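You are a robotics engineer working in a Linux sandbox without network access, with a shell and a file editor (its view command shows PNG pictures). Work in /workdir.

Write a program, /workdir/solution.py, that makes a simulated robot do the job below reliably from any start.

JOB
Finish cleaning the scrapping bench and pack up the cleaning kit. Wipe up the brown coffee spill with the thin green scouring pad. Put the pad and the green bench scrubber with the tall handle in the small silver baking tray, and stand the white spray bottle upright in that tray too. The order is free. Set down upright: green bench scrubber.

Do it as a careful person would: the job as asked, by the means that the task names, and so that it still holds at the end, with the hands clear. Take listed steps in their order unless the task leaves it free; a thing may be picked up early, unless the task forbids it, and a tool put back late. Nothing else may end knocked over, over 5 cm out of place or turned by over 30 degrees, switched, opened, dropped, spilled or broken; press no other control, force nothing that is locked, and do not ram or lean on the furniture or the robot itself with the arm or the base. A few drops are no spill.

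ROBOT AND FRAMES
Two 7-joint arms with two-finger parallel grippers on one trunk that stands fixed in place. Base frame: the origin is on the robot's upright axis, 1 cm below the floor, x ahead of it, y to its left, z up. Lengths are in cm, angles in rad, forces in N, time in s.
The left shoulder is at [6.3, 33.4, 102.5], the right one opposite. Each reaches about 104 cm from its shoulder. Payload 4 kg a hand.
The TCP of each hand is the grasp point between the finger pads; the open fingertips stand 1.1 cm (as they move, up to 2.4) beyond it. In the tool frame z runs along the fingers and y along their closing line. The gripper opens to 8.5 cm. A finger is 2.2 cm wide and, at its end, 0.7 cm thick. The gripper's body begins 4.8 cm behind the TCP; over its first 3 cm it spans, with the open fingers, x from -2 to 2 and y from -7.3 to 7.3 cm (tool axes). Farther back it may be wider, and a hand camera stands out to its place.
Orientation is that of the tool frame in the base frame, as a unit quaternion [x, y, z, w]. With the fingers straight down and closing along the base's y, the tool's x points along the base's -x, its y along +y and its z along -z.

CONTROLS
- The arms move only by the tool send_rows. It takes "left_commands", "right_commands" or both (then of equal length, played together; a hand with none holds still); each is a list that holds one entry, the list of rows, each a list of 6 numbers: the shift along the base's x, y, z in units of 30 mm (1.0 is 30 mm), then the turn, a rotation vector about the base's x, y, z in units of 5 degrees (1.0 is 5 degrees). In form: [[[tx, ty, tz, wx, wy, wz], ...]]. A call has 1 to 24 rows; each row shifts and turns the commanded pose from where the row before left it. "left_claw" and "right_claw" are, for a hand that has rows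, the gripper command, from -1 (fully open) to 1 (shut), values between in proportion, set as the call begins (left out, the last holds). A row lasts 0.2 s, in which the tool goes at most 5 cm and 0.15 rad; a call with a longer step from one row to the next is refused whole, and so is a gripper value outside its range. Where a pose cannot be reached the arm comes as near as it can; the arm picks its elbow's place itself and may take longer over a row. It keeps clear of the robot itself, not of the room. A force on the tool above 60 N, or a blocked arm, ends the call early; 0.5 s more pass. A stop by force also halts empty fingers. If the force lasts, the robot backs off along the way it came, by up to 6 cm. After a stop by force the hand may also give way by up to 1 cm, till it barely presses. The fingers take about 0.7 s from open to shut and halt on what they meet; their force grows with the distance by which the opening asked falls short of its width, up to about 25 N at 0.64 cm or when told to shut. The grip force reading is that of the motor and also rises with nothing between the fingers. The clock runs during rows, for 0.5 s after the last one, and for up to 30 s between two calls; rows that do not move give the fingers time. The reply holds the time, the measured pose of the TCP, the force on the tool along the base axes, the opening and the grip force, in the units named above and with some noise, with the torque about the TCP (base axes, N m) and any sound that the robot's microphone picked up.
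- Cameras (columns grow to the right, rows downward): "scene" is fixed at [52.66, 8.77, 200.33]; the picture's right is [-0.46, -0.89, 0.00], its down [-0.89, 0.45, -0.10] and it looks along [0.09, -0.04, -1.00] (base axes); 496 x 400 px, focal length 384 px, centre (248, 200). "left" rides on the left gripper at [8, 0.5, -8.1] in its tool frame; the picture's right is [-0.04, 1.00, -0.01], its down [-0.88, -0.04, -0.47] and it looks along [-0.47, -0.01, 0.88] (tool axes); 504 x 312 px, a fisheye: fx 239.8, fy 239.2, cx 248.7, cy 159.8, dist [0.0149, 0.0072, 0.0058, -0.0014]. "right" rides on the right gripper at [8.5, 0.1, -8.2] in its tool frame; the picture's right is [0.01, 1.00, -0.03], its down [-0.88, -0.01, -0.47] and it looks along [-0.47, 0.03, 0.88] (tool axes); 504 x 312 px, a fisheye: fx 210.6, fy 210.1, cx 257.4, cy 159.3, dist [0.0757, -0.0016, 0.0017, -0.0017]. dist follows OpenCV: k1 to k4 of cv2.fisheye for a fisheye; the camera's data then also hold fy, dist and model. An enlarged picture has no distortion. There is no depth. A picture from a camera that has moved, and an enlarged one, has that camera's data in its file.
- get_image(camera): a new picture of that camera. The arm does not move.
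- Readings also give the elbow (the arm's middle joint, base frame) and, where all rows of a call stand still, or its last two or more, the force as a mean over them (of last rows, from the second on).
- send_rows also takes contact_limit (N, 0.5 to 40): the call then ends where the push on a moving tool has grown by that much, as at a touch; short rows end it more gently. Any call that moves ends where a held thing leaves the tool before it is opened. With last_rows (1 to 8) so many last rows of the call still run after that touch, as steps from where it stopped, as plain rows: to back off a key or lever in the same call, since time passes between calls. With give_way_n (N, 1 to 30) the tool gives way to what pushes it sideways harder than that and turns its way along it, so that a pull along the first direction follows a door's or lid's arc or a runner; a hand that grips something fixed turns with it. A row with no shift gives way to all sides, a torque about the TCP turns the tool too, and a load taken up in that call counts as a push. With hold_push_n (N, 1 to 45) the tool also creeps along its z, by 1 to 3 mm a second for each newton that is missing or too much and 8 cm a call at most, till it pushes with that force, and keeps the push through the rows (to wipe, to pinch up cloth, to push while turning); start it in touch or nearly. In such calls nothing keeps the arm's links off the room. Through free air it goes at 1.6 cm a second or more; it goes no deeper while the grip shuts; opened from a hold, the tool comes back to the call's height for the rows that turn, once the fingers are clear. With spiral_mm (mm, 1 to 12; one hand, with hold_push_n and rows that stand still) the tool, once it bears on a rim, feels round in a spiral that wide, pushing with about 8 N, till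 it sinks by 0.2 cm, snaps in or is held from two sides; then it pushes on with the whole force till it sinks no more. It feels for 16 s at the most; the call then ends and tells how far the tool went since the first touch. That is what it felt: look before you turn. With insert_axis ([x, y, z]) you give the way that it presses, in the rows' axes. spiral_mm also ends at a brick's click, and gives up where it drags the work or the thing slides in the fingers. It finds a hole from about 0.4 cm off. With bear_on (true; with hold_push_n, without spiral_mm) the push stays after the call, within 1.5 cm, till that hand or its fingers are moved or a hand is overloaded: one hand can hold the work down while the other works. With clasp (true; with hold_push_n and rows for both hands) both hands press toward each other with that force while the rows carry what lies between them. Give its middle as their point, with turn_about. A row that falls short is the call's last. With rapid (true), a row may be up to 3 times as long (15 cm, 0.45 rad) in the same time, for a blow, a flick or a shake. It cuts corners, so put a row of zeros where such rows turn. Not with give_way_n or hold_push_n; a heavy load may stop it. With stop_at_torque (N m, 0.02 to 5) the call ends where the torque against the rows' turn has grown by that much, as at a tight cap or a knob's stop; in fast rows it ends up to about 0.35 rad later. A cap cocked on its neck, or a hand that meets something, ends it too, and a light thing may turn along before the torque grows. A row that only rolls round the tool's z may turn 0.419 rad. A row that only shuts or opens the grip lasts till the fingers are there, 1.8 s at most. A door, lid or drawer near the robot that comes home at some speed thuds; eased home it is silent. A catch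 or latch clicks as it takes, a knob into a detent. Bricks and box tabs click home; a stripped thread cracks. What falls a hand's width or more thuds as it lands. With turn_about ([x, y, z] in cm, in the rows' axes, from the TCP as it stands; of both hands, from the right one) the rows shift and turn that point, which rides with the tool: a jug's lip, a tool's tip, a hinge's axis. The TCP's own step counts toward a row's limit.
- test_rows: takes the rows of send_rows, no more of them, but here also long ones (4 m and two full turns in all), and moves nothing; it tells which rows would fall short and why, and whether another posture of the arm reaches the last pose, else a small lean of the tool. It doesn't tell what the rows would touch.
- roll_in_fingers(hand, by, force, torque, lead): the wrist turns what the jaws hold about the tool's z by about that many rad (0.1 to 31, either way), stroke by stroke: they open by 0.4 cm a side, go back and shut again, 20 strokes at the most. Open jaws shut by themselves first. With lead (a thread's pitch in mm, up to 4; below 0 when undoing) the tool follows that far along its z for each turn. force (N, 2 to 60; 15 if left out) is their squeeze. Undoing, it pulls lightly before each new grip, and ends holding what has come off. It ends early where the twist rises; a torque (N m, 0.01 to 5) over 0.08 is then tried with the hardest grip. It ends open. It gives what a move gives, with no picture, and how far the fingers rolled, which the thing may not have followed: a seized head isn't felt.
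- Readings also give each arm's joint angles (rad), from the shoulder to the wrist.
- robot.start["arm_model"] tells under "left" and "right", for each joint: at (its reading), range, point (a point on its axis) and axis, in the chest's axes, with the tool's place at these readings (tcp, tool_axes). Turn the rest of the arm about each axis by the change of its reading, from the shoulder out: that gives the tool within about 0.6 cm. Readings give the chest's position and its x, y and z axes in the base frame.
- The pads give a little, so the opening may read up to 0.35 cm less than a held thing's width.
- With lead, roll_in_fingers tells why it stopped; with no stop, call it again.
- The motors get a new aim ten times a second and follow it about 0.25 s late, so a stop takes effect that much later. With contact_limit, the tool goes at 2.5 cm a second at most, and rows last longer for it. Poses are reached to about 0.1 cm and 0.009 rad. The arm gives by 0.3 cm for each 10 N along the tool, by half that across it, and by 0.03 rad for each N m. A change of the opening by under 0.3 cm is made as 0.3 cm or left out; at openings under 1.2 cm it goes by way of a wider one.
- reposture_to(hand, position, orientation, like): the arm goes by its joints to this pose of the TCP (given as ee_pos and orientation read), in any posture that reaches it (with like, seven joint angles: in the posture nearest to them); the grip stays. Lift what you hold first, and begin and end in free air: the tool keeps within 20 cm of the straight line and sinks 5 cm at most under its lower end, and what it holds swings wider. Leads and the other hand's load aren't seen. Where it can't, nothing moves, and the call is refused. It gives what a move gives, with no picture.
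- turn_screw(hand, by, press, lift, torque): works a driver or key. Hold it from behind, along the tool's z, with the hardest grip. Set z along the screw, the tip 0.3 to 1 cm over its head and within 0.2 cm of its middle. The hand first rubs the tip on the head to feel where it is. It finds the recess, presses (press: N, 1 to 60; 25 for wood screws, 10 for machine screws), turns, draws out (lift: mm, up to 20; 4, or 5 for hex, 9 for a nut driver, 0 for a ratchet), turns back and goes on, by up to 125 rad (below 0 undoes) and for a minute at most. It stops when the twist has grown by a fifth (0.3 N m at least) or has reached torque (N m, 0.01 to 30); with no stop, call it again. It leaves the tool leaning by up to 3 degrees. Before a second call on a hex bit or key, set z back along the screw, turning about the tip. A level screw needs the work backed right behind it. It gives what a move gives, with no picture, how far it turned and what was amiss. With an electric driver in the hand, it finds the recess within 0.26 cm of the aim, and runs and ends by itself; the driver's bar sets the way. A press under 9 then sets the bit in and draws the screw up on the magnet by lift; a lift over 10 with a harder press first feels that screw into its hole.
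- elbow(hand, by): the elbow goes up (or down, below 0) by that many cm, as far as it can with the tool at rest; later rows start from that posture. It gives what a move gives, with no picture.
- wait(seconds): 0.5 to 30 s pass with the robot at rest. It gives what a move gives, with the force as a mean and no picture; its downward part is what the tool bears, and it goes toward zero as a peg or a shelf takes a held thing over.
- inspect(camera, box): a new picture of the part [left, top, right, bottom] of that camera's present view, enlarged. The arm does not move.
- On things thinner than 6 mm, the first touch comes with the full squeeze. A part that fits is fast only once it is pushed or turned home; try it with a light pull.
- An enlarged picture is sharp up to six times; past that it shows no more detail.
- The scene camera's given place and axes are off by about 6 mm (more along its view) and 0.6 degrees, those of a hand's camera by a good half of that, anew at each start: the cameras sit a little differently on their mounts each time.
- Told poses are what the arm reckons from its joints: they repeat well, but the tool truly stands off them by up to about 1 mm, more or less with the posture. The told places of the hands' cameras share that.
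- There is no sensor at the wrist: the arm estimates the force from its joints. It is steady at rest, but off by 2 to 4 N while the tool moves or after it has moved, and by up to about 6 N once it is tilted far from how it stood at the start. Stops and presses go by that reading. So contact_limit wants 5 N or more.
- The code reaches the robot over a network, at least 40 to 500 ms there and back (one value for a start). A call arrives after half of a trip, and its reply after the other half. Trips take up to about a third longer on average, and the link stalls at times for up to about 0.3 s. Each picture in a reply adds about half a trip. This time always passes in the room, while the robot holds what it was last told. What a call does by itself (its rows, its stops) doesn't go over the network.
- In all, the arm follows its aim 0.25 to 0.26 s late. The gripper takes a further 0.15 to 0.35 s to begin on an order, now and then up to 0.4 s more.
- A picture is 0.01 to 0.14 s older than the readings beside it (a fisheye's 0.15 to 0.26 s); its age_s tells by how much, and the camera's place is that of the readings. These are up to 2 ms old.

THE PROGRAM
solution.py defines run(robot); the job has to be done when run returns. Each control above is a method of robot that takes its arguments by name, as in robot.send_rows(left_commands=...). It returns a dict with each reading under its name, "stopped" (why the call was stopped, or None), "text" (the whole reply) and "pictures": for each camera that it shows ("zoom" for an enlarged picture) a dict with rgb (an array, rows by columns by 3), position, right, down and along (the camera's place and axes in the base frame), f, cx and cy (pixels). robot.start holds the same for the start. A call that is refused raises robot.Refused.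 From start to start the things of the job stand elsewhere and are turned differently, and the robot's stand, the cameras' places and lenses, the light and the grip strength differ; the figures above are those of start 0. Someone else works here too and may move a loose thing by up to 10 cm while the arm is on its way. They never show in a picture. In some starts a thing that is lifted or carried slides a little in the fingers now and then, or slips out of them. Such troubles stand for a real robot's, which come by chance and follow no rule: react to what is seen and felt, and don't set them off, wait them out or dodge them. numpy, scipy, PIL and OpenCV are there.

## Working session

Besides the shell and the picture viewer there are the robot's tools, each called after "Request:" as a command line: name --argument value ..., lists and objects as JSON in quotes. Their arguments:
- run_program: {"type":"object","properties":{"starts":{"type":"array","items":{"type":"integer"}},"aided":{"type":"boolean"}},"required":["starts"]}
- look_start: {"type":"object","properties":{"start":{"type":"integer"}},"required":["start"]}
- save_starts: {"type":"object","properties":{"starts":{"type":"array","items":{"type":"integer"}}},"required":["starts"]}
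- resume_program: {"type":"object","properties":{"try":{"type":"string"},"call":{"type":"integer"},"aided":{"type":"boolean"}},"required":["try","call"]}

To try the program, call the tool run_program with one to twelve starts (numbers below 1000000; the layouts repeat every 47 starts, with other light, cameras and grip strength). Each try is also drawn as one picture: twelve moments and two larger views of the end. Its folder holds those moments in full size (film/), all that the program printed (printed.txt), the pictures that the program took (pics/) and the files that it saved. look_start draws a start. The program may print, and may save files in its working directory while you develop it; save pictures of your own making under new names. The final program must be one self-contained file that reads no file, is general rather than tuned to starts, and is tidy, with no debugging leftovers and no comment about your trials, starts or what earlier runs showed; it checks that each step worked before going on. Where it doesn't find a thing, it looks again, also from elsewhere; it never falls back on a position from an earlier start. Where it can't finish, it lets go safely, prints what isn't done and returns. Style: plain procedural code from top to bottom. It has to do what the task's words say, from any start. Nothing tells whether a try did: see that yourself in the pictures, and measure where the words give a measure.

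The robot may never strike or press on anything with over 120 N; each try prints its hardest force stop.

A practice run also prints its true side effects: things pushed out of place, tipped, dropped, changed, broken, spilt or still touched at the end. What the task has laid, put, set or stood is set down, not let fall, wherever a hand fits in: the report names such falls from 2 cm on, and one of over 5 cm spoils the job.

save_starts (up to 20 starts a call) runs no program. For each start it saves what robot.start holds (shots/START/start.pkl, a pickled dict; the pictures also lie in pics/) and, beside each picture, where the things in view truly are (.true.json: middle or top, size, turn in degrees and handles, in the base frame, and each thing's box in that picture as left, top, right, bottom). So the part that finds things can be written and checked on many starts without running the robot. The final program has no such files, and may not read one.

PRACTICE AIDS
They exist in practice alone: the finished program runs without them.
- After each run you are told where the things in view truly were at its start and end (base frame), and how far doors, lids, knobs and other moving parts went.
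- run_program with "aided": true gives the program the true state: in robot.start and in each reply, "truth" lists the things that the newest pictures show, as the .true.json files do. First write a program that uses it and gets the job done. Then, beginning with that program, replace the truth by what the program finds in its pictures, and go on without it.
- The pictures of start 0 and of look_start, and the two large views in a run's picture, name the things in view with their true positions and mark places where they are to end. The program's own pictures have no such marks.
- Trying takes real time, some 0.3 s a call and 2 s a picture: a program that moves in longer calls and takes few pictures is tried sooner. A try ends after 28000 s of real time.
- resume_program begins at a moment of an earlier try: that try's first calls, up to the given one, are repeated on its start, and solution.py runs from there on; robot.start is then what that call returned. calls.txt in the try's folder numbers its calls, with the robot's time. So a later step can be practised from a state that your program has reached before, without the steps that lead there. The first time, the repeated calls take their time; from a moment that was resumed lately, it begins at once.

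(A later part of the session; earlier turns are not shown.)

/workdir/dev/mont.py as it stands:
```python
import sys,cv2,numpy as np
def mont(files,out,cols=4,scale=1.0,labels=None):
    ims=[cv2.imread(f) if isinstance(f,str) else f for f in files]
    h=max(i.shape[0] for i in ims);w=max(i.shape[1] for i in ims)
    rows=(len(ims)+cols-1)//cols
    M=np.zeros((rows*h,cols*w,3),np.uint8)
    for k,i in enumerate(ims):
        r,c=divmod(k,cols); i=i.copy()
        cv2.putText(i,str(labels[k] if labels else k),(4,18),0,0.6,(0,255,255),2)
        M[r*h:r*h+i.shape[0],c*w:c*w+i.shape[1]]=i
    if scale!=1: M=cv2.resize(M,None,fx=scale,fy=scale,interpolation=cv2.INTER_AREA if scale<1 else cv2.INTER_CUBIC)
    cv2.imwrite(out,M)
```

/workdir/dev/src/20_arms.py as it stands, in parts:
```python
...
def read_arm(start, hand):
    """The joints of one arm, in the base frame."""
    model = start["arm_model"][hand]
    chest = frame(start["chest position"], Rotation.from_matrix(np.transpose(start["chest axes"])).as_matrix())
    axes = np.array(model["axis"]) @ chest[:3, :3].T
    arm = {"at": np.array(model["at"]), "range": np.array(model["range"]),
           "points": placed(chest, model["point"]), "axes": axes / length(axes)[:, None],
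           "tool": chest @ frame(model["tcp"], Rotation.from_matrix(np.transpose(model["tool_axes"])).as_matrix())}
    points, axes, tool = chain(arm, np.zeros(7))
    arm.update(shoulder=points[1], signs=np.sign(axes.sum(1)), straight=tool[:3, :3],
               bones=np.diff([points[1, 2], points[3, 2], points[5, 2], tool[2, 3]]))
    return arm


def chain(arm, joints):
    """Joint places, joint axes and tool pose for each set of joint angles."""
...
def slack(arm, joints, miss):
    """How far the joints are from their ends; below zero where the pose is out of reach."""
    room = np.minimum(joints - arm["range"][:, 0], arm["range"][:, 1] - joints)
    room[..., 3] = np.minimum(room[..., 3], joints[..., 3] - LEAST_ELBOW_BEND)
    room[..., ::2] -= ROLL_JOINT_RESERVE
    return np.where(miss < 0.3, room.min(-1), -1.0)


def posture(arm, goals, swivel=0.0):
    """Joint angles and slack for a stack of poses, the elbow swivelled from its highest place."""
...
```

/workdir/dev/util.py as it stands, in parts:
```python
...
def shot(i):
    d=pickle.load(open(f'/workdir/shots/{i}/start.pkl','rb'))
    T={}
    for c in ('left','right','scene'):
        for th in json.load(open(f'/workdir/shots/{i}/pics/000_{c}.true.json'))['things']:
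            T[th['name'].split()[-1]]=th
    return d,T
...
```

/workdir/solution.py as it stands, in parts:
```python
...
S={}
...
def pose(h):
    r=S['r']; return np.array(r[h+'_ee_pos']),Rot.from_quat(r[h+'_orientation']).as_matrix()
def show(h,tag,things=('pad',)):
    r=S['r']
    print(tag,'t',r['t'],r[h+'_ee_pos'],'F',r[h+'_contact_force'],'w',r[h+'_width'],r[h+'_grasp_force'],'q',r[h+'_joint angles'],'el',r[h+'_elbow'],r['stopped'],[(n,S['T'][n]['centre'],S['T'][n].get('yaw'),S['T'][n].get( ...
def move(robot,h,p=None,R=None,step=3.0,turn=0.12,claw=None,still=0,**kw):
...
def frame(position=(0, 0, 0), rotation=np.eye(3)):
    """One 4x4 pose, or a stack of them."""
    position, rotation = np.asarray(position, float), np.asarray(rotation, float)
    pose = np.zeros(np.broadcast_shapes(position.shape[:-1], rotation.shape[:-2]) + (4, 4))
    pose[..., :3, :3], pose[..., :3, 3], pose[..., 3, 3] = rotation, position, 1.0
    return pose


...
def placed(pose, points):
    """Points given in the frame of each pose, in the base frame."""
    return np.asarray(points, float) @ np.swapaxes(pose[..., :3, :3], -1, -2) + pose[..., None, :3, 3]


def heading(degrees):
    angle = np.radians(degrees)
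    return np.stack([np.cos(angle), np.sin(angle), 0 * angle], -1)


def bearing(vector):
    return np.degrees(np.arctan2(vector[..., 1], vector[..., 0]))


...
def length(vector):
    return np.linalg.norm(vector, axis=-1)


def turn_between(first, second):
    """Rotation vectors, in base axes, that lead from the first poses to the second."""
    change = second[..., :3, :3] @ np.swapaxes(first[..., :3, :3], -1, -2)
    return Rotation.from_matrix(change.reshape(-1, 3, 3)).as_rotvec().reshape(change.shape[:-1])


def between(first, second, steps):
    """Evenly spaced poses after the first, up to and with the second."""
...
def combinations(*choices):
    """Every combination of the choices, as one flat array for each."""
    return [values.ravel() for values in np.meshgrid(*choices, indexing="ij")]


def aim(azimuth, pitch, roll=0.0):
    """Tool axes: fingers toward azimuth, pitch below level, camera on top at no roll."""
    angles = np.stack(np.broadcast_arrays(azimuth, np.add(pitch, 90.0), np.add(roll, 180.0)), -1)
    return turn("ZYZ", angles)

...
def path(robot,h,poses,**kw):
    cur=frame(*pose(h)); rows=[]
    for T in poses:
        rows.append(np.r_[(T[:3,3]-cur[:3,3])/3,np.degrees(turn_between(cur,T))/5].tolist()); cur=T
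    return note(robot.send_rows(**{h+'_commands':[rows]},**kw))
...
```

View /workdir/dev/m0.png

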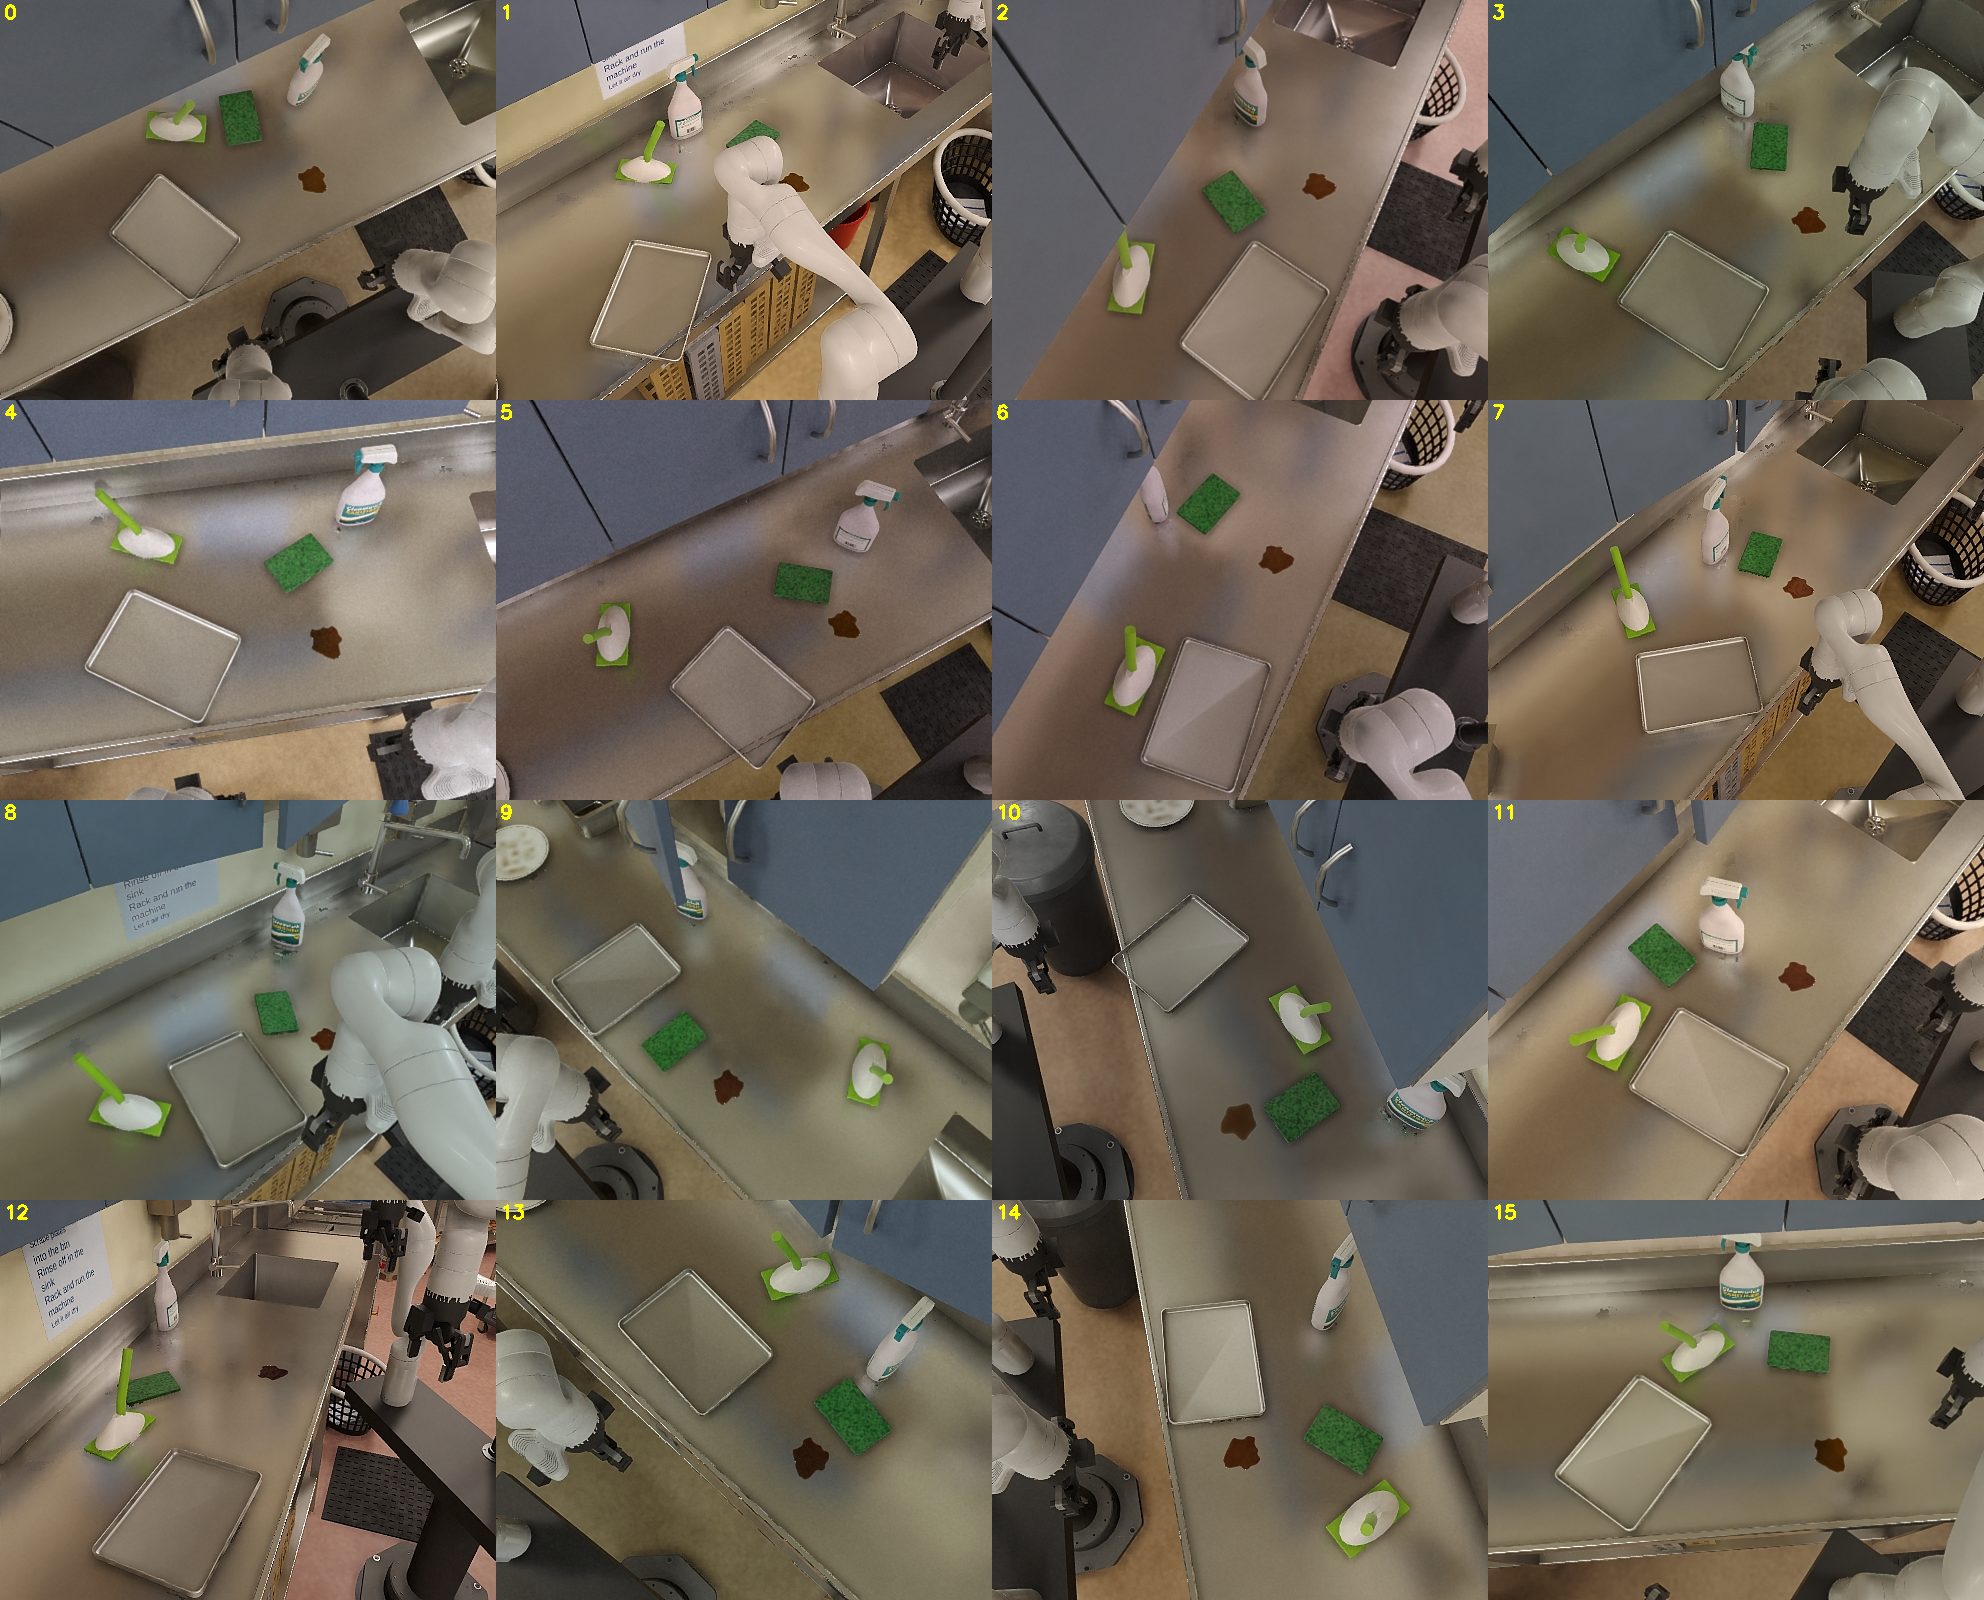

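View /workdir/dev/m1.png

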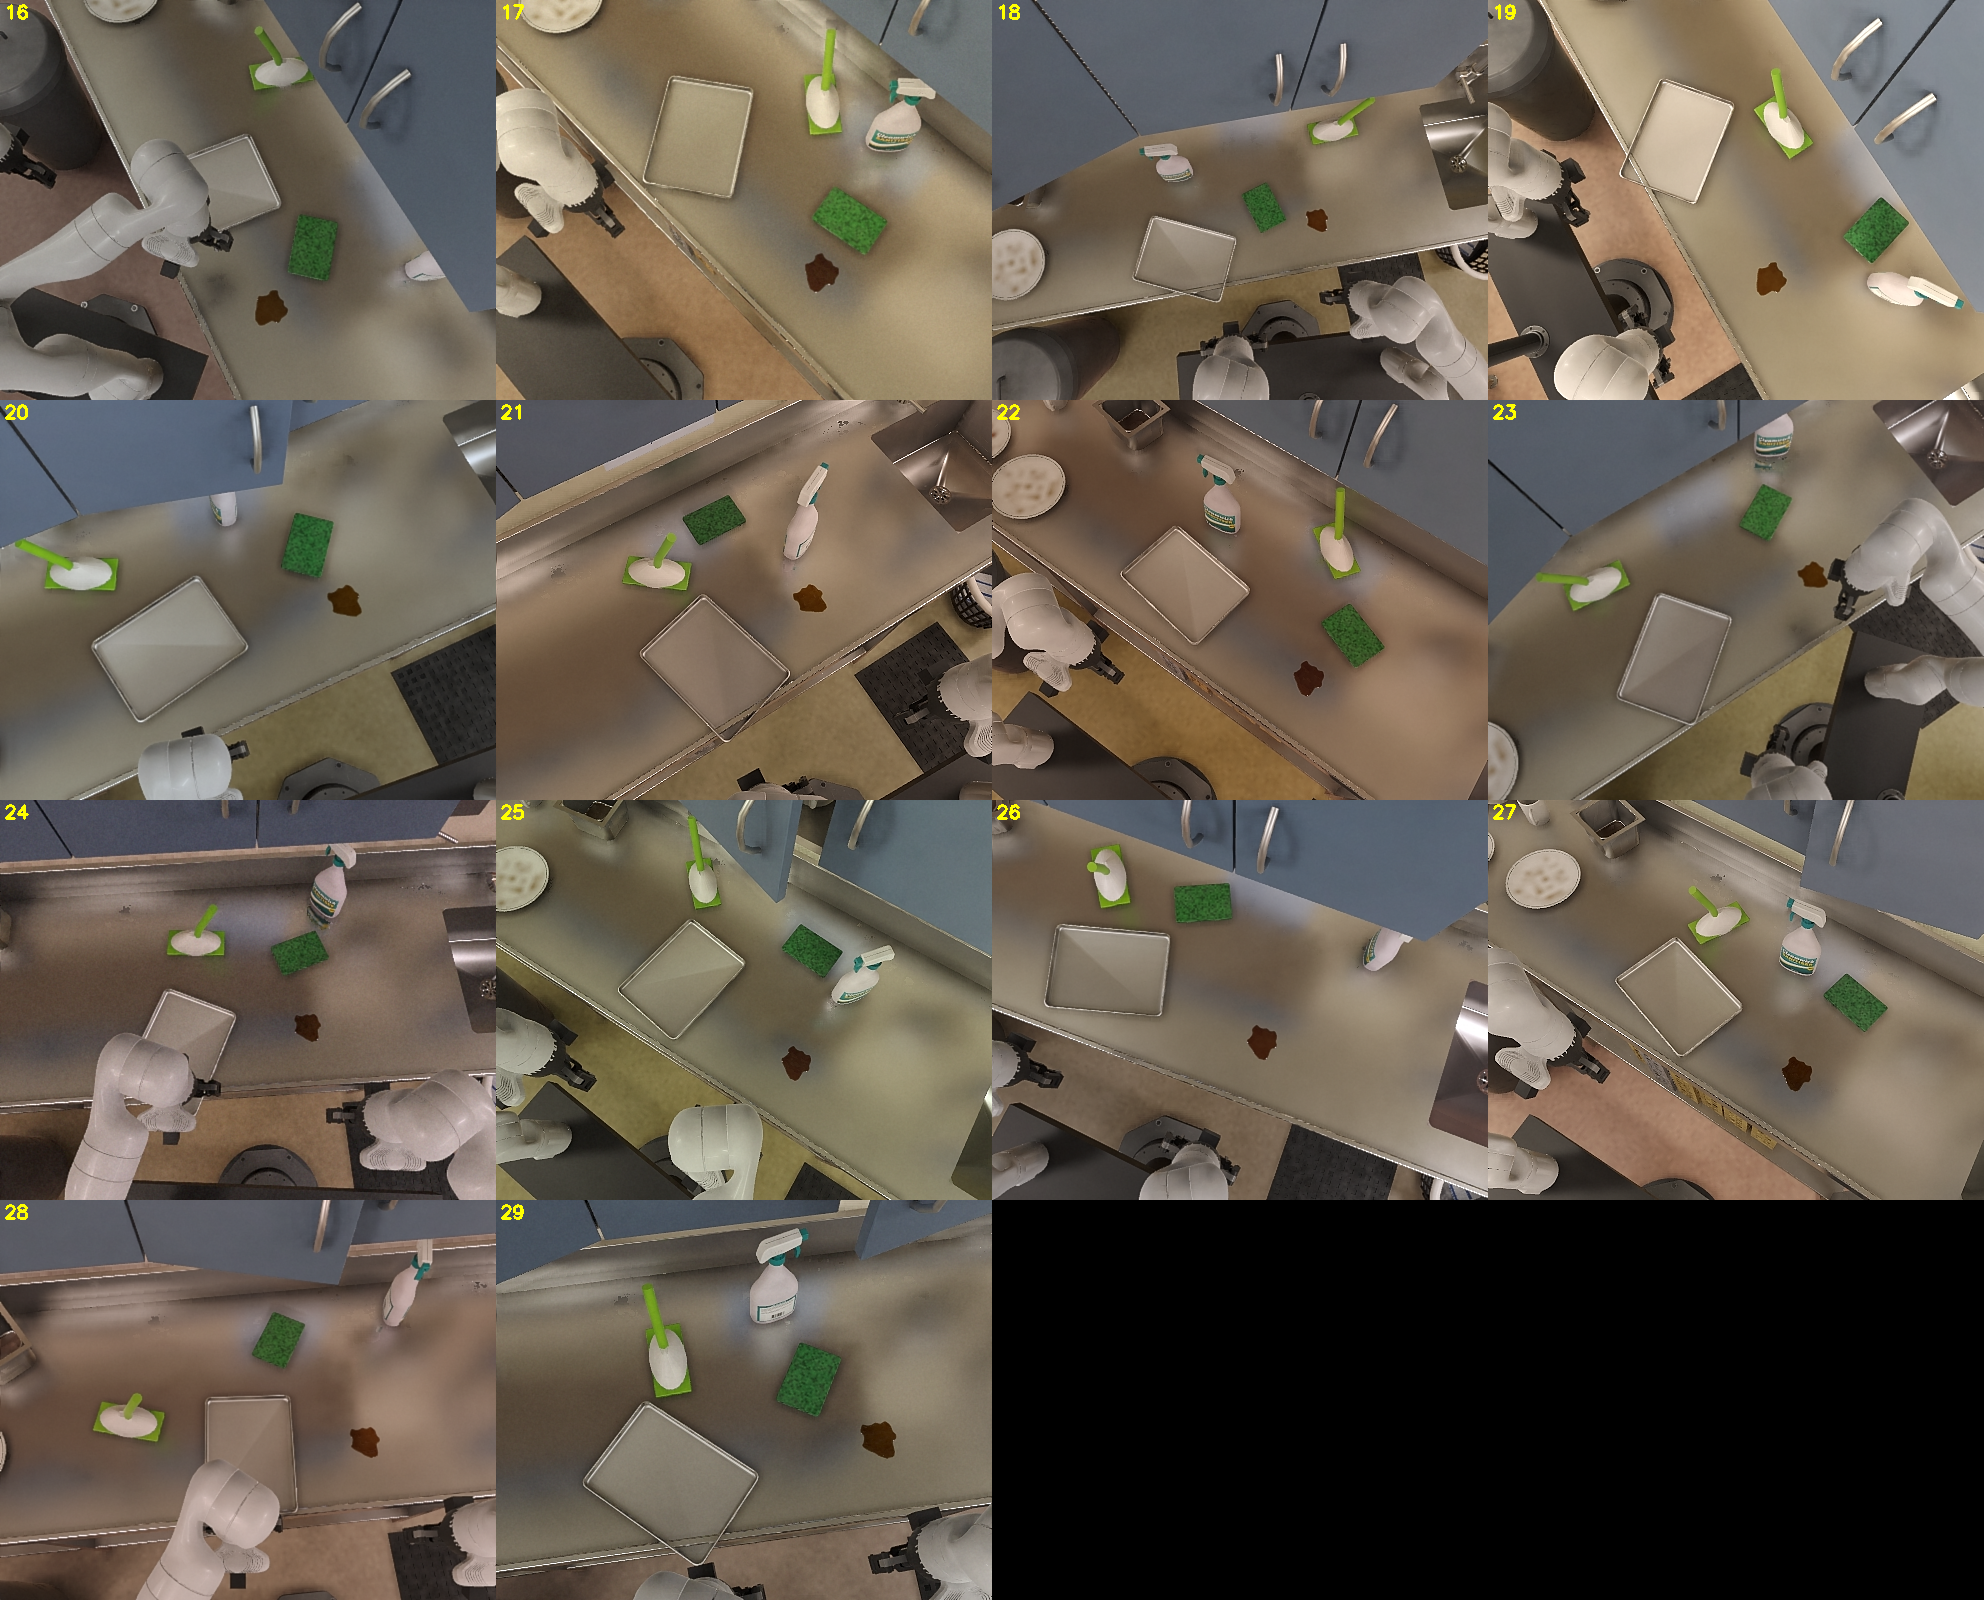

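```bash
cd /workdir/dev && python grasptab.py; python -c "
from util import *
np.set_printoptions(suppress=True,precision=1,linewidth=200)
for i in range(30):
    d,T=shot(i); p=d['pictures']['scene']
    pos=np.array(p['position']);a=np.array(p['along']); c=pos+a*(92-pos[2])/a[2]
    m=np.mean([T[k]['centre'] for k in ('pad','tray','scrubber','bottle')],0)
    print(i,pos,c[:2],m[:2],np.array(d['left_ee_pos']),np.array(d['right_ee_pos']))
print({k:v for k,v in d['pictures']['left'].items() if k!='rgb'})
print(d['arm_model']['left'])
"
```

```text
beta               0    15    30    45    60    75    90   105   120   135   150   165   180
0.5 18.4  -16     1.1   0.6   0.5   0.3   0.3   0.5   0.4   0.3   0.2   0.8   1.4   1.9   2.4
0.5 18.4   -8     0.8   0.2   0.1   0.0   0.1   0.5   0.5   0.4   0.4   0.7   1.3   1.8   2.3
0.5 18.4    0     0.6  -0.2  -0.2  -0.2  -0.2   0.4   0.6   0.6   0.6   0.7   1.2   1.7   2.2
0.5 18.4   10     0.3  -0.5  -0.6  -0.6  -0.6   0.0   0.5   0.6   0.8   1.0   1.3   1.6   1.6
0.5 18.4   20    -0.2  -0.6  -0.6  -0.6  -0.6  -0.3   0.1   0.6   1.0   0.8   0.7   0.7   0.7
0.5 19.2  -16     0.7  -0.1  -0.3  -0.4  -0.3  -0.2  -0.4  -0.3  -0.0   0.6   1.2   1.7   2.2
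0.5 19.2   -8     0.7  -0.4  -0.6  -0.6  -0.6  -0.2  -0.3  -0.3  -0.1   0.5   1.2   1.7   1.9
0.5 19.2    0     0.6  -0.4  -0.6  -0.6  -0.6  -0.4  -0.2  -0.2  -0.2   0.4   1.1   1.5   1.5
0.5 19.2   10     0.3  -0.5  -0.6  -0.8  -0.9  -0.5  -0.3  -0.1   0.0   0.3   0.8   0.8   0.8
0.5 19.2   20    -0.1  -0.6  -0.6  -0.8  -0.9  -0.7  -0.5  -0.1   0.2   0.0   0.2   0.2  -0.0
1.0 18.4  -16     1.2   0.6   0.5   0.4   0.5   0.6   0.4   0.4   0.6   1.3   1.9   2.4   2.8
1.0 18.4   -8     0.8   0.2   0.1   0.1   0.1   0.6   0.5   0.5   0.6   1.1   1.8   2.3   2.7
1.0 18.4    0     0.7  -0.2  -0.2  -0.2  -0.2   0.4   0.6   0.6   0.6   1.1   1.7   2.2   2.3
1.0 18.4   10     0.6  -0.4  -0.6  -0.6  -0.5   0.0   0.5   0.6   0.8   1.1   1.6   1.6   1.6
1.0 18.4   20     0.2  -0.5  -0.6  -0.7  -0.7  -0.3   0.3   0.6   1.0   0.8   0.9   0.9   0.7
1.0 19.2  -16     0.8   0.0  -0.3  -0.2   0.1  -0.1  -0.2  -0.3   0.4   1.1   1.7   2.2   2.4
1.0 19.2   -8     0.8  -0.3  -0.5  -0.6  -0.1  -0.2  -0.3  -0.3   0.3   1.0   1.7   1.9   1.9
1.0 19.2    0     0.7  -0.4  -0.6  -0.6  -0.4  -0.2  -0.2  -0.2   0.2   0.9   1.5   1.5   1.5
1.0 19.2   10     0.6  -0.4  -0.6  -0.9  -0.9  -0.5  -0.3  -0.1   0.0   0.7   0.8   0.8   0.8
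1.0 19.2   20     0.4  -0.5  -0.6  -0.9  -0.9  -0.7  -0.5  -0.1   0.2   0.0   0.2   0.2   0.0
0 [ 52.7   8.8 200.3] [62.  4.] [80.   1.4] [ 33.3  17.5 119.5] [ 34.5 -15.2 119.6]
1 [ -5.7  69.8 211.4] [64.3  1.5] [82.2  8.1] [ 35.6  29.1 119. ] [ 46.3 -58.2 118.9]
2 [ 58.9  43.4 194.7] [80.   2.9] [81.2 10.4] [ 39.7  23.2 118.2] [ 37.   -7.  118.2]
3 [ 50.3  -6.3 198. ] [ 55.9 -54.9] [ 66.4 -56.3] [ 36.9  -7.4 118.2] [ 32.7 -43.4 120.8]
4 [ 36.1  11.8 199.1] [75.3  2.4] [83.6  1.2] [ 32.2  19.5 119.2] [ 34.4 -15.2 119.2]
5 [ 42.3  20.8 210.8] [78.2 -3.3] [74.2 -4.5] [ 34.8  14.5 119.5] [ 30.6 -57.8 122. ]
6 [ 47.7  29.2 208.2] [63.5 -2.5] [76.9  4. ] [ 31.8  20.2 122.7] [ 34. -54. 119.]
7 [ 20.9  60.8 224.1] [73.5 -5.2] [81.3 -1. ] [ 35.   13.9 119.2] [ 32.2 -56.2 119.2]
8 [ 20.8  45.5 179.4] [81.3 -8.2] [75.5  0.2] [ 34.2  15.6 119.1] [ 35.  -13.7 119.1]
9 [ 45.1 -37.  199. ] [78.9 -5.8] [74.2  2.2] [ 34.   16.2 118.1] [ 36.3  -9.8 122.2]
10 [ 51.8 -45.5 209.6] [73.   9.4] [80.6 -7. ] [ 34.5  15.1 120.8] [ 31.8 -56.7 117.9]
11 [ 52.4  22.7 192.8] [69.2 -4.4] [80.9  2.8] [ 35.   13.8 119.2] [ 34.5 -14.9 119.2]
12 [ 95.2  63.  163.4] [ 61.2 -26.8] [ 82.8 -35. ] [ 37.    7.1 117.8] [ 28.  -25.1 125.3]
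13 [ 33.5 -16.3 207.9] [62.4  5. ] [80.4  1.4] [ 34.9  14.4 122.2] [ 33.2 -55.1 119. ]
14 [ 57.7 -34.9 195.4] [64.8  2.5] [80.2 -1.7] [ 32.9  18.3 122.2] [ 34.5 -15.1 119.5]
15 [ 28.9 -17.9 195. ] [ 53.5 -52.1] [ 62.1 -58.8] [ 37.3  -5.6 117.7] [ 16.4 -66.  117.6]
16 [ 20.9 -55.9 203.8] [ 55.4 -43.5] [ 63.1 -56.7] [ 37.4  -4.  118.8] [ 37.1 -39.7 118.7]
17 [ 32.9 -22.6 210. ] [62.1  6.4] [82.2  3.8] [ 34.   16.2 121.7] [ 33.7 -54.5 119.1]
18 [ 47.3  19.6 204.9] [67.9 17.4] [71.9 15.8] [ 30.3  22.2 124. ] [ 37.   -6.4 118.9]
19 [ 53.3 -14.1 201.7] [63.8  4. ] [80.1 -4.1] [ 34.   16.1 120.2] [ 34.1 -15.9 117.9]
20 [ 37.1  20.3 213.1] [69.4  9.4] [80.6 19. ] [ 36.7  27.8 118.8] [ 47.5 -56.2 118.9]
21 [ 40.   16.9 191.3] [75.5 -0.9] [84.8  0.7] [ 33.7  16.8 122.1] [ 34.6 -14.7 119.4]
22 [ 31.6 -18.8 208.5] [68.5  6.9] [81.7  4.5] [ 33.4  17.3 118.4] [ 33.4 -54.8 121.9]
23 [ 47.1 -18.3 202.1] [ 54.6 -40.7] [ 68.1 -52. ] [ 37.1  -6.4 118.4] [ 31.9 -44.  118.3]
24 [ 34.6   9.7 194. ] [67.2 10.6] [80.1 10.5] [ 39.9  22.7 117.9] [ 35.9 -11.2 120.3]
25 [ 38.7  -9.5 197.6] [67.  10.8] [82.5 15.5] [ 30.1  22.6 124.4] [ 36.9  -7.3 117.7]
26 [ 52.4  -7.6 207.4] [69.2  0.4] [83.3 16.5] [ 37.1  27.2 119.2] [ 36.4  -9.2 119.1]
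27 [ 25.9 -17.3 204. ] [71.5  9. ] [81.8  8.1] [ 31.7  20.4 123.6] [ 34.5 -53.5 118.1]
28 [ 31.7  23.2 199.3] [74.8 22.4] [79.  18.7] [ 38.4  25.3 118.8] [ 36.4  -9.6 118.7]
29 [ 37.6   9.2 198.4] [73.1  1.7] [77.8  4.8] [ 34.3  15.5 119.5] [ 34.7 -14.5 119.5]
{'position': array([ 26.6,  16. , 127.4]), 'right': array([0., 1., 0.]), 'down': array([ 0.9, -0. ,  0.5]), 'along': array([ 0.5,  0. , -0.9]), 'f': 222.6, 'cx': 243.8, 'cy': 151.1, 'fy': 222.1, 'dist': array([ 0.,  0.,  0., -0.]), 'model': 'fisheye', 'age_s': 0.245}
{'at': [0.49759, 0.05847, -0.05672, 1.32069, 0.00349, 1.76261, 2.58763], 'range': [[-3.05433, 3.05433], [-2.19911, 2.19911], [-3.05433, 3.05433], [0.03491, 2.53073], [-3.05433, 3.05433], [-2.04204, 2.04204], [-3.05433, 3.05433]], 'point': [[6.0, 33.0, -12.84], [6.26, 33.47, 0.0], [7.64, 33.45, 21.0], [8.38, 32.32, 42.01], [25.45, 21.02, 45.98], [34.29, 15.54, 48.0], [34.28, 15.52, 31.26]], 'axis': [[0.0, 0.0, -1.0], [0.4774, 0.8787, 0.0], [0.0513, -0.0279, 0.9983], [0.5263, 0.8503, -0.0033], [0.835, -0.5161, 0.1906], [0.5257, 0.8507, 0.0001], [0.0, 0.0001, -1.0]], 'slides': [False, False, False, False, False, False, False], 'tcp': [34.28, 15.53, 17.05], 'tool_axes': [[-1.0, -0.0004, 0.0], [-0.0004, 1.0, 0.0001], [0.0, 0.0001, -1.0]]}
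```

```bash
cd /workdir/dev && cat > src/00_head.py <<'EOF'
"""Wipe up the spill with the scouring pad, then pack the pad, the scrubber and the bottle into the tray.

The pad is wider than the jaws open. It is slid under the fingertips over the spill and on to the
bench's front edge, pinched there and laid in the tray. The scrubber is carried by its handle and the
bottle by its neck. Lengths are in cm; angles are in degrees, except for joints and rotation vectors.
"""
import time

import cv2
import numpy as np
from scipy.spatial import ConvexHull
from scipy.spatial.transform import Rotation

HANDS = ("left", "right")
CAMERAS = ("scene", "left", "right")
OTHER = {"left": "right", "right": "left"}
UP = np.array([0.0, 0.0, 1.0])
RANDOM = np.random.default_rng(0)

OPEN = 8.5
LEAST_ELBOW_BEND = 0.15
ROLL_JOINT_RESERVE = 0.2
BLOCKED = 1000.0
USUAL_BENCH_HEIGHT = 92.0

# Boxes (lowest corner, highest corner) to keep clear of, each in its owner's frame. A thing's frame
# lies under the middle of its foot; the bench's lies on its front edge, with x toward the wall.
BOXES = {
    "robot": [((-8, -3, 70), (-2, 3, 220)), ((-9, -47, 0), (18, 47, 75)), ((-99, -200, 0), (-26, 200, 220)),
              ((1, 27.5, 70), (11.5, 39, 107.5)), ((1, -39, 70), (11.5, -27.5, 107.5))],
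    "bench": [((0, -200, -99), (70, 200, 0)), ((60, -200, 0), (99, 200, 99)), ((51, -200, 29), (99, 200, 99)),
              ((8, -200, 52), (99, 200, 130))],
    "tray": [((-15, -11, 0), (-14, 11, 2)), ((14, -11, 0), (15, 11, 2)),
             ((-15, -11, 0), (15, -10, 2)), ((-15, 10, 0), (15, 11, 2))],
    "pad": [((-7.5, -5, 0), (7.5, 5, 0.9))],
    "scrubber": [((-8.5, -4.1, 0), (8.5, 4.1, 4)), ((-4.5, -1.1, 4), (0.3, 1.1, 13)),
                 ((-8, -1.1, 13), (-3, 1.1, 20.5))],
    "bottle": [((-5.25, -2.9, 0), (5.25, 2.9, 15)), ((-5.85, -1.6, 15), (3.9, 1.6, 27))],
}

# Balls round the arm: (share of the way along the bone, radius), and (x, y, z, radius) in the tool frame.
UPPER_ARM_BALLS = np.array([(0.4, 5.3), (0.6, 5.3), (0.8, 5.8), (1.0, 7.0)])
FOREARM_BALLS = np.array([(0.22, 6.0), (0.42, 4.8), (0.6, 4.3), (0.8, 5.0), (1.0, 5.7)])
HAND_BALLS = np.array([(0, 0, -25.5, 5.0), (0, 0, -20.5, 4.2), (0, 0, -16, 4.6), (0, 0, -12, 4.3), (0, 0, -8.3, 4.1),
                       (5.8, 2.3, -15.5, 2.9), (5.8, -2.3, -15.5, 2.9), (8.4, 0, -9.3, 2.4), (-4.4, 0, -9.8, 2.5)])

EOF
cat > src/30_room.py <<'EOF'

# ---------------------------------------------------------------- keeping clear

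def fingertip(width):
    """How far the fingertips stand beyond the TCP at an opening."""
    return np.sqrt(5.7 ** 2 - (width / 2 - 0.47) ** 2) - 3.25


def balls(arm, joints, width):
    """Centres and radii of the balls that wrap an arm and its hand."""
    points, _, tool = chain(arm, joints)
    shoulder, elbow, wrist = (points[..., None, index, :] for index in (1, 3, 5))
    tip = fingertip(width)
    finger = np.array([(0, width / 2 + 0.7, tip - 1.0, 1.25), (0, width / 2 + 0.7, tip - 2.8, 1.3),
                       (0, width / 2 + 1.7, tip - 4.4, 1.8), (0, 4.7 + width / 15, -6.0 - width / 6, 1.9)])
    hand = np.vstack([HAND_BALLS, finger, finger * (1, -1, 1, 1)])
    centres = [shoulder + UPPER_ARM_BALLS[:, :1] * (elbow - shoulder), elbow + FOREARM_BALLS[:, :1] * (wrist - elbow),
               placed(tool, hand[:, :3])]
    return np.concatenate(centres, -2), np.concatenate([UPPER_ARM_BALLS[:, 1], FOREARM_BALLS[:, 1], hand[:, 3]])


def balls_now(world, hand):
    return balls(world["arms"][hand], joints_now(world, hand), opening(world, hand))


def unease(gap, wanted):
    """A cost that grows as a gap falls short of the wanted one and is prohibitive at a touch."""
    return 10 * np.maximum(1 - gap / wanted, 0) ** 3 + np.where(gap < 0.25, BLOCKED * (1.25 - gap), 0)


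def crowding(world, hand, centres, radii, spared=(), wanted=5.0):
    """The cost of how near each set of balls comes to the room, the things and the other arm."""
    flat = centres.reshape(-1, 3).T.astype(np.float32)
    others, other_radii = (part.astype(np.float32) for part in balls_now(world, OTHER[hand]))
    squares = (others ** 2).sum(1)[:, None] - 2 * others @ flat + (flat ** 2).sum(0)
    apart = (np.sqrt(np.abs(squares)) - other_radii[:, None]).min(0).reshape(centres.shape[:-1])
    cost = unease((apart - radii).min(-1) - 3.0, wanted)
    for name in sorted(set(world["poses"]) - set(spared)):
        inverse = np.linalg.inv(world["poses"][name]).astype(np.float32)
        local = inverse[:3, :3] @ flat + inverse[:3, 3:]
        for low, high in np.array(BOXES[name], np.float32)[..., None]:
            outside = np.maximum(low - local, local - high)
            apart = np.sqrt((np.maximum(outside, 0) ** 2).sum(0)) + np.minimum(outside.max(0), 0)
            cost = cost + unease((apart.reshape(centres.shape[:-1]) - radii).min(-1), wanted)
    return cost


def strain(least_slack):
    return 10 * np.maximum(1 - least_slack / 0.4, 0) ** 2 + BLOCKED * (least_slack < 0.03)


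def improve(cost_of, guesses, spread, rounds, keep):
    """Random search: the best few guesses are varied less and less. Gives guesses and costs, best first."""
    costs = cost_of(guesses)
    for scale in np.geomspace(1.0, 0.1, rounds):
        parents = np.resize(np.argsort(costs)[:keep], len(guesses))
        guesses, costs = guesses[parents], costs[parents]
        varied = guesses + scale * np.asarray(spread) * RANDOM.standard_normal(guesses.shape)
        varied_costs = cost_of(varied)
        better = varied_costs < costs
        guesses[better], costs[better] = varied[better], varied_costs[better]
    order = np.argsort(costs)
    return guesses[order], costs[order]

EOF
cat > src/25_calls.py <<'EOF'

# ---------------------------------------------------------------- readings and straight moves

def tool_now(world, hand):
    readings = world["readings"]
    return frame(readings[hand + "_ee_pos"], Rotation.from_quat(readings[hand + "_orientation"]).as_matrix())


def joints_now(world, hand):
    return np.array(world["readings"][hand + "_joint angles"])


def opening(world, hand):
    return float(np.clip(world["readings"][hand + "_width"], 0.0, OPEN))


def require(condition, trouble):
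    if not condition:
        raise RuntimeError(trouble)


def follow(robot, world, hand, path, width=None, **options):
    """Send one row for each pose of the path; tells whether all of them ran."""
    poses = np.concatenate([[tool_now(world, hand)], path])
    rows = np.hstack([np.diff(poses[:, :3, 3], axis=0) / 3, np.degrees(turn_between(poses[:-1], poses[1:])) / 5])
    if width is not None:
        options[hand + "_claw"] = float(1 - 2 * width / OPEN)
    for first in range(0, len(rows), 24):
        world["readings"] = robot.send_rows(**{hand + "_commands": [rows[first:first + 24].tolist()]}, **options)
        if world["readings"]["stopped"]:
            return False
    return True


def move(robot, world, hand, goal, step=2.0, **options):
    """Go straight to a pose, so many cm a row; tells whether nothing stopped the hand."""
    tool = tool_now(world, hand)
    rows = max(length(goal[:3, 3] - tool[:3, 3]) / step, length(turn_between(tool, goal)) / 0.08, 1)
    return follow(robot, world, hand, between(tool, goal, int(np.ceil(rows))), **options)


def set_jaws(robot, world, hand, width):
    follow(robot, world, hand, [tool_now(world, hand)], width)
    return opening(world, hand)

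EOF
cat > src/40_travel.py <<'EOF'

# ---------------------------------------------------------------- travel through free air

def joint_route(world, hand, goal):
    """Joint angles to pass on a clear way to the goal angles."""
    arm, start, load = world["arms"][hand], joints_now(world, hand), world["loads"].get(hand)

    def costs_along(routes):
        share = np.linspace(0, 1, 36 // (routes.shape[1] - 1))[:, None]
        joints = routes[:, :-1, None] + share * np.diff(routes, axis=1)[:, :, None]
        centres, radii = balls(arm, joints, opening(world, hand))
        if load:
            skin = placed(chain(arm, joints)[2] @ load["grip"], world["models"][load["name"]]["skin"])
            centres, radii = np.concatenate([centres, skin], -2), np.append(radii, np.zeros(skin.shape[-2]))
        costs = crowding(world, hand, centres, radii, [load["name"]] if load else [], wanted=9.0)
        return (costs + BLOCKED * (slack(arm, joints, 0.0) < 0)).reshape(len(routes), -1)

    def through(vias):
        return np.concatenate([np.tile(start, (len(vias), 1, 1)), vias, np.tile(goal, (len(vias), 1, 1))], 1)

    def cost_of(vias):
        routes = through(vias)
        return 4 * costs_along(routes).mean(1) + length(np.diff(routes, axis=1)).sum(1)

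    def clear(costs, allowed):
        falling = np.minimum.accumulate(costs)
        rising = np.minimum.accumulate(costs[::-1])[::-1]
        return np.all(costs < np.maximum(falling, rising) + allowed)

    if clear(costs_along(np.array([[start, goal]]))[0], 1.0):
        return [goal]
    vias = np.tile(start + np.array([[1 / 3], [2 / 3]]) * (goal - start), (40, 1, 1))
    for spread in (0.25, 0.5, 0.7):
        vias, _ = improve(cost_of, vias, spread, rounds=7, keep=4)
        if clear(costs_along(through(vias[:1]))[0], 16 * spread):
            return [*vias[0], goal]
    raise RuntimeError(f"no clear way for the {hand} arm")


def travel(robot, world, hand, goal):
    """Go by the joints, in legs on which the tool keeps near the straight line."""
    arm = world["arms"][hand]
    if np.abs(goal - joints_now(world, hand)).max() < 0.02:
        return
    route = joint_route(world, hand, goal)
    while route:
        start = joints_now(world, hand)
        tools = chain(arm, np.linspace(start, route[0], 12))[2]
        way = tools[:, :3, 3]
        if length(way - np.linspace(way[0], way[-1], 12)).max() > 14 or way[:, 2].min() < way[[0, -1], 2].min() - 3:
            route.insert(0, (start + route[0]) / 2)
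            continue
        world["readings"] = robot.reposture_to(
            hand=hand, position=way[-1].tolist(), like=route.pop(0).tolist(),
            orientation=Rotation.from_matrix(tools[-1, :3, :3]).as_quat().tolist())
        require(not world["readings"]["stopped"], f"the {hand} arm was stopped on its way")


def lookout(world, hand, target, side=45.0):
    """Joint angles near the shoulder, out to that side, from which the hand's camera sees the target."""
    arm = world["arms"][hand]
    outward = np.sign(arm["shoulder"][1])
    swing, out, height = combinations(np.arange(-60, 121, 10), (20, 26, 32), (22, 28, 34))
    ahead = bearing(target - arm["shoulder"])
    wrist = arm["shoulder"] + out[:, None] * heading(ahead + outward * swing) + height[:, None] * UP
    sight = target - wrist
    rotation = aim(bearing(sight), np.degrees(np.arcsin(-sight[:, 2] / length(sight))) - 3)
    joints, room = posture(arm, frame(wrist + arm["bones"][2] * rotation[:, :, 2], rotation))
    centres, radii = balls(arm, joints, OPEN)
    rays = target + np.column_stack(combinations((-25, -12, 0, 12), np.arange(-36, 37, 12), -8)) - world["scene camera"]
    off_ray = length(np.cross((centres - world["scene camera"])[:, :, None], rays / length(rays)[:, None]))
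    shading = (off_ray < radii[:, None]).any(1).mean(1)
    cost = crowding(world, hand, centres, radii, wanted=10.0) + strain(room) + 12 * shading
    return joints[np.argmin(cost + ((swing - side) / 40) ** 2 - height / 20)]

EOF
cat > survey_tail.py <<'EOF'

import pickle
def run(robot):
    scene = robot.start["pictures"]["scene"]
    world = {"readings": robot.start, "arms": {hand: read_arm(robot.start, hand) for hand in HANDS},
             "poses": {"robot": frame()}, "loads": {}, "scene camera": np.array(scene["position"])}
    target = scene["position"] + np.array(scene["along"]) * (USUAL_BENCH_HEIGHT - scene["position"][2]) / scene["along"][2]
    target = target + 8 * UP + 8 * heading(bearing(target))
    for hand in ("right", "left"):
        t=time.time()
        q = lookout(world, hand, target, 70)
        travel(robot, world, hand, q)
        print(hand, q.round(2), world["readings"][hand+"_ee_pos"], world["readings"]["t"], round(time.time()-t))
    pics={};truth={}
    for c in CAMERAS:
        r=robot.get_image(camera=c); pics[c]=r["pictures"][c]
        for th in r.get("truth",[]): truth[th['name'].split()[-1]]=th
    rd={k:v for k,v in world["readings"].items() if k!='pictures'}
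    st={k:v for k,v in robot.start.items() if k!='pictures'}
    pickle.dump({"start":st,"readings":rd,"pics":pics,"truth":truth},open("survey.pkl","wb"))
EOF
echo "" >> src/20_arms.py
cat src/*.py survey_tail.py > ../solution.py
cat > mock0.py <<'EOF'
import sys; sys.path.insert(0,'/workdir')
from util import *
import solution as S, time
np.set_printoptions(suppress=True,precision=1,linewidth=200)
class R:
    def __init__(s,i):
        s.start,s.T=shot(i); s.r=dict(s.start); s.n=0
    def reposture_to(s,hand,position,orientation,like):
        s.r=dict(s.r); s.r['t']+=0.8+2.9*np.abs(np.array(like)-s.r[hand+'_joint angles']).max(); s.r[hand+'_joint angles']=like; s.r[hand+'_ee_pos']=np.array(position); s.r[hand+'_orientation']=orientation; s.r['stopped']=None; s.n+=1
        return s.r
    def get_image(s,camera): return {'pictures':s.start['pictures']}
for i in (0,1,3,8,12,15,16,23):
    r=R(i); print(i); S.run(r); print(r.n)
EOF
python mock0.py
```

```text
0
right [-0.7  0.1  0.   1.8 -1.1  1.6  1.9] [ 46.5 -30.4 123.7] 4.42162073558337 0
left [-0.8  0.1  0.   1.8 -1.1  1.6  1.9] [ 45.8  34.6 123. ] 9.278295505760676 0
2
1
right [-0.7  0.1  0.   1.8 -1.1  1.6  1.9] [ 46.7 -32.4 123.8] 13.250804322254156 0
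left [-0.6 -0.2  0.   2.  -1.1  1.3  1.7] [ 43.5  26.6 122.9] 19.54989841360077 0
2
3
right [-1.7  0.1  0.   1.8 -1.   1.6  1.9] [ 29.8 -63.1 121.6] 15.090275570788746 0
left [-0.2  0.   0.   1.8 -1.3  1.5  1.8] [ 44.4  10.6 127.7] 19.596905213974505 0
3
8
right [-0.9  0.1  0.   1.8 -1.2  1.5  1.8] [ 47.7 -41.5 125.3] 5.15545630969427 0
left [-0.8  0.1  0.   1.8 -1.2  1.5  1.8] [ 49.3  34.  126.1] 9.610038992703682 0
2
12
right [-1.2  0.1  0.   1.8 -1.   1.6  1.9] [ 41.3 -48.  121.8] 8.30119390063671 0
left [-0.4  0.   0.   1.8 -1.2  1.5  1.8] [ 46.6  20.2 125.6] 12.632180808575903 0
2
15
right [-1.6  0.1  0.   1.8 -1.   1.6  1.9] [ 30.1 -61.7 121. ] 11.671837094450595 0
left [-0.2  0.   0.   1.8 -1.3  1.5  1.8] [ 44.   10.4 127.3] 16.23586788126187 0
2
16
right [-1.7 -0.2  0.   2.  -1.   1.6  1.9] [ 31.2 -51.1 121.3] 14.387687315339292 0
left [-0.3  0.   0.   1.8 -1.3  1.5  1.8] [ 44.8  13.1 126.7] 19.013893341048053 0
3
23
right [-1.4  0.1  0.   1.8 -1.   1.6  1.9] [ 35.1 -55.6 120.6] 14.219243485869606 0
left [-0.3  0.   0.   1.8 -1.2  1.5  1.8] [ 44.7  13.5 126.4] 18.633671099493256 0
2
```

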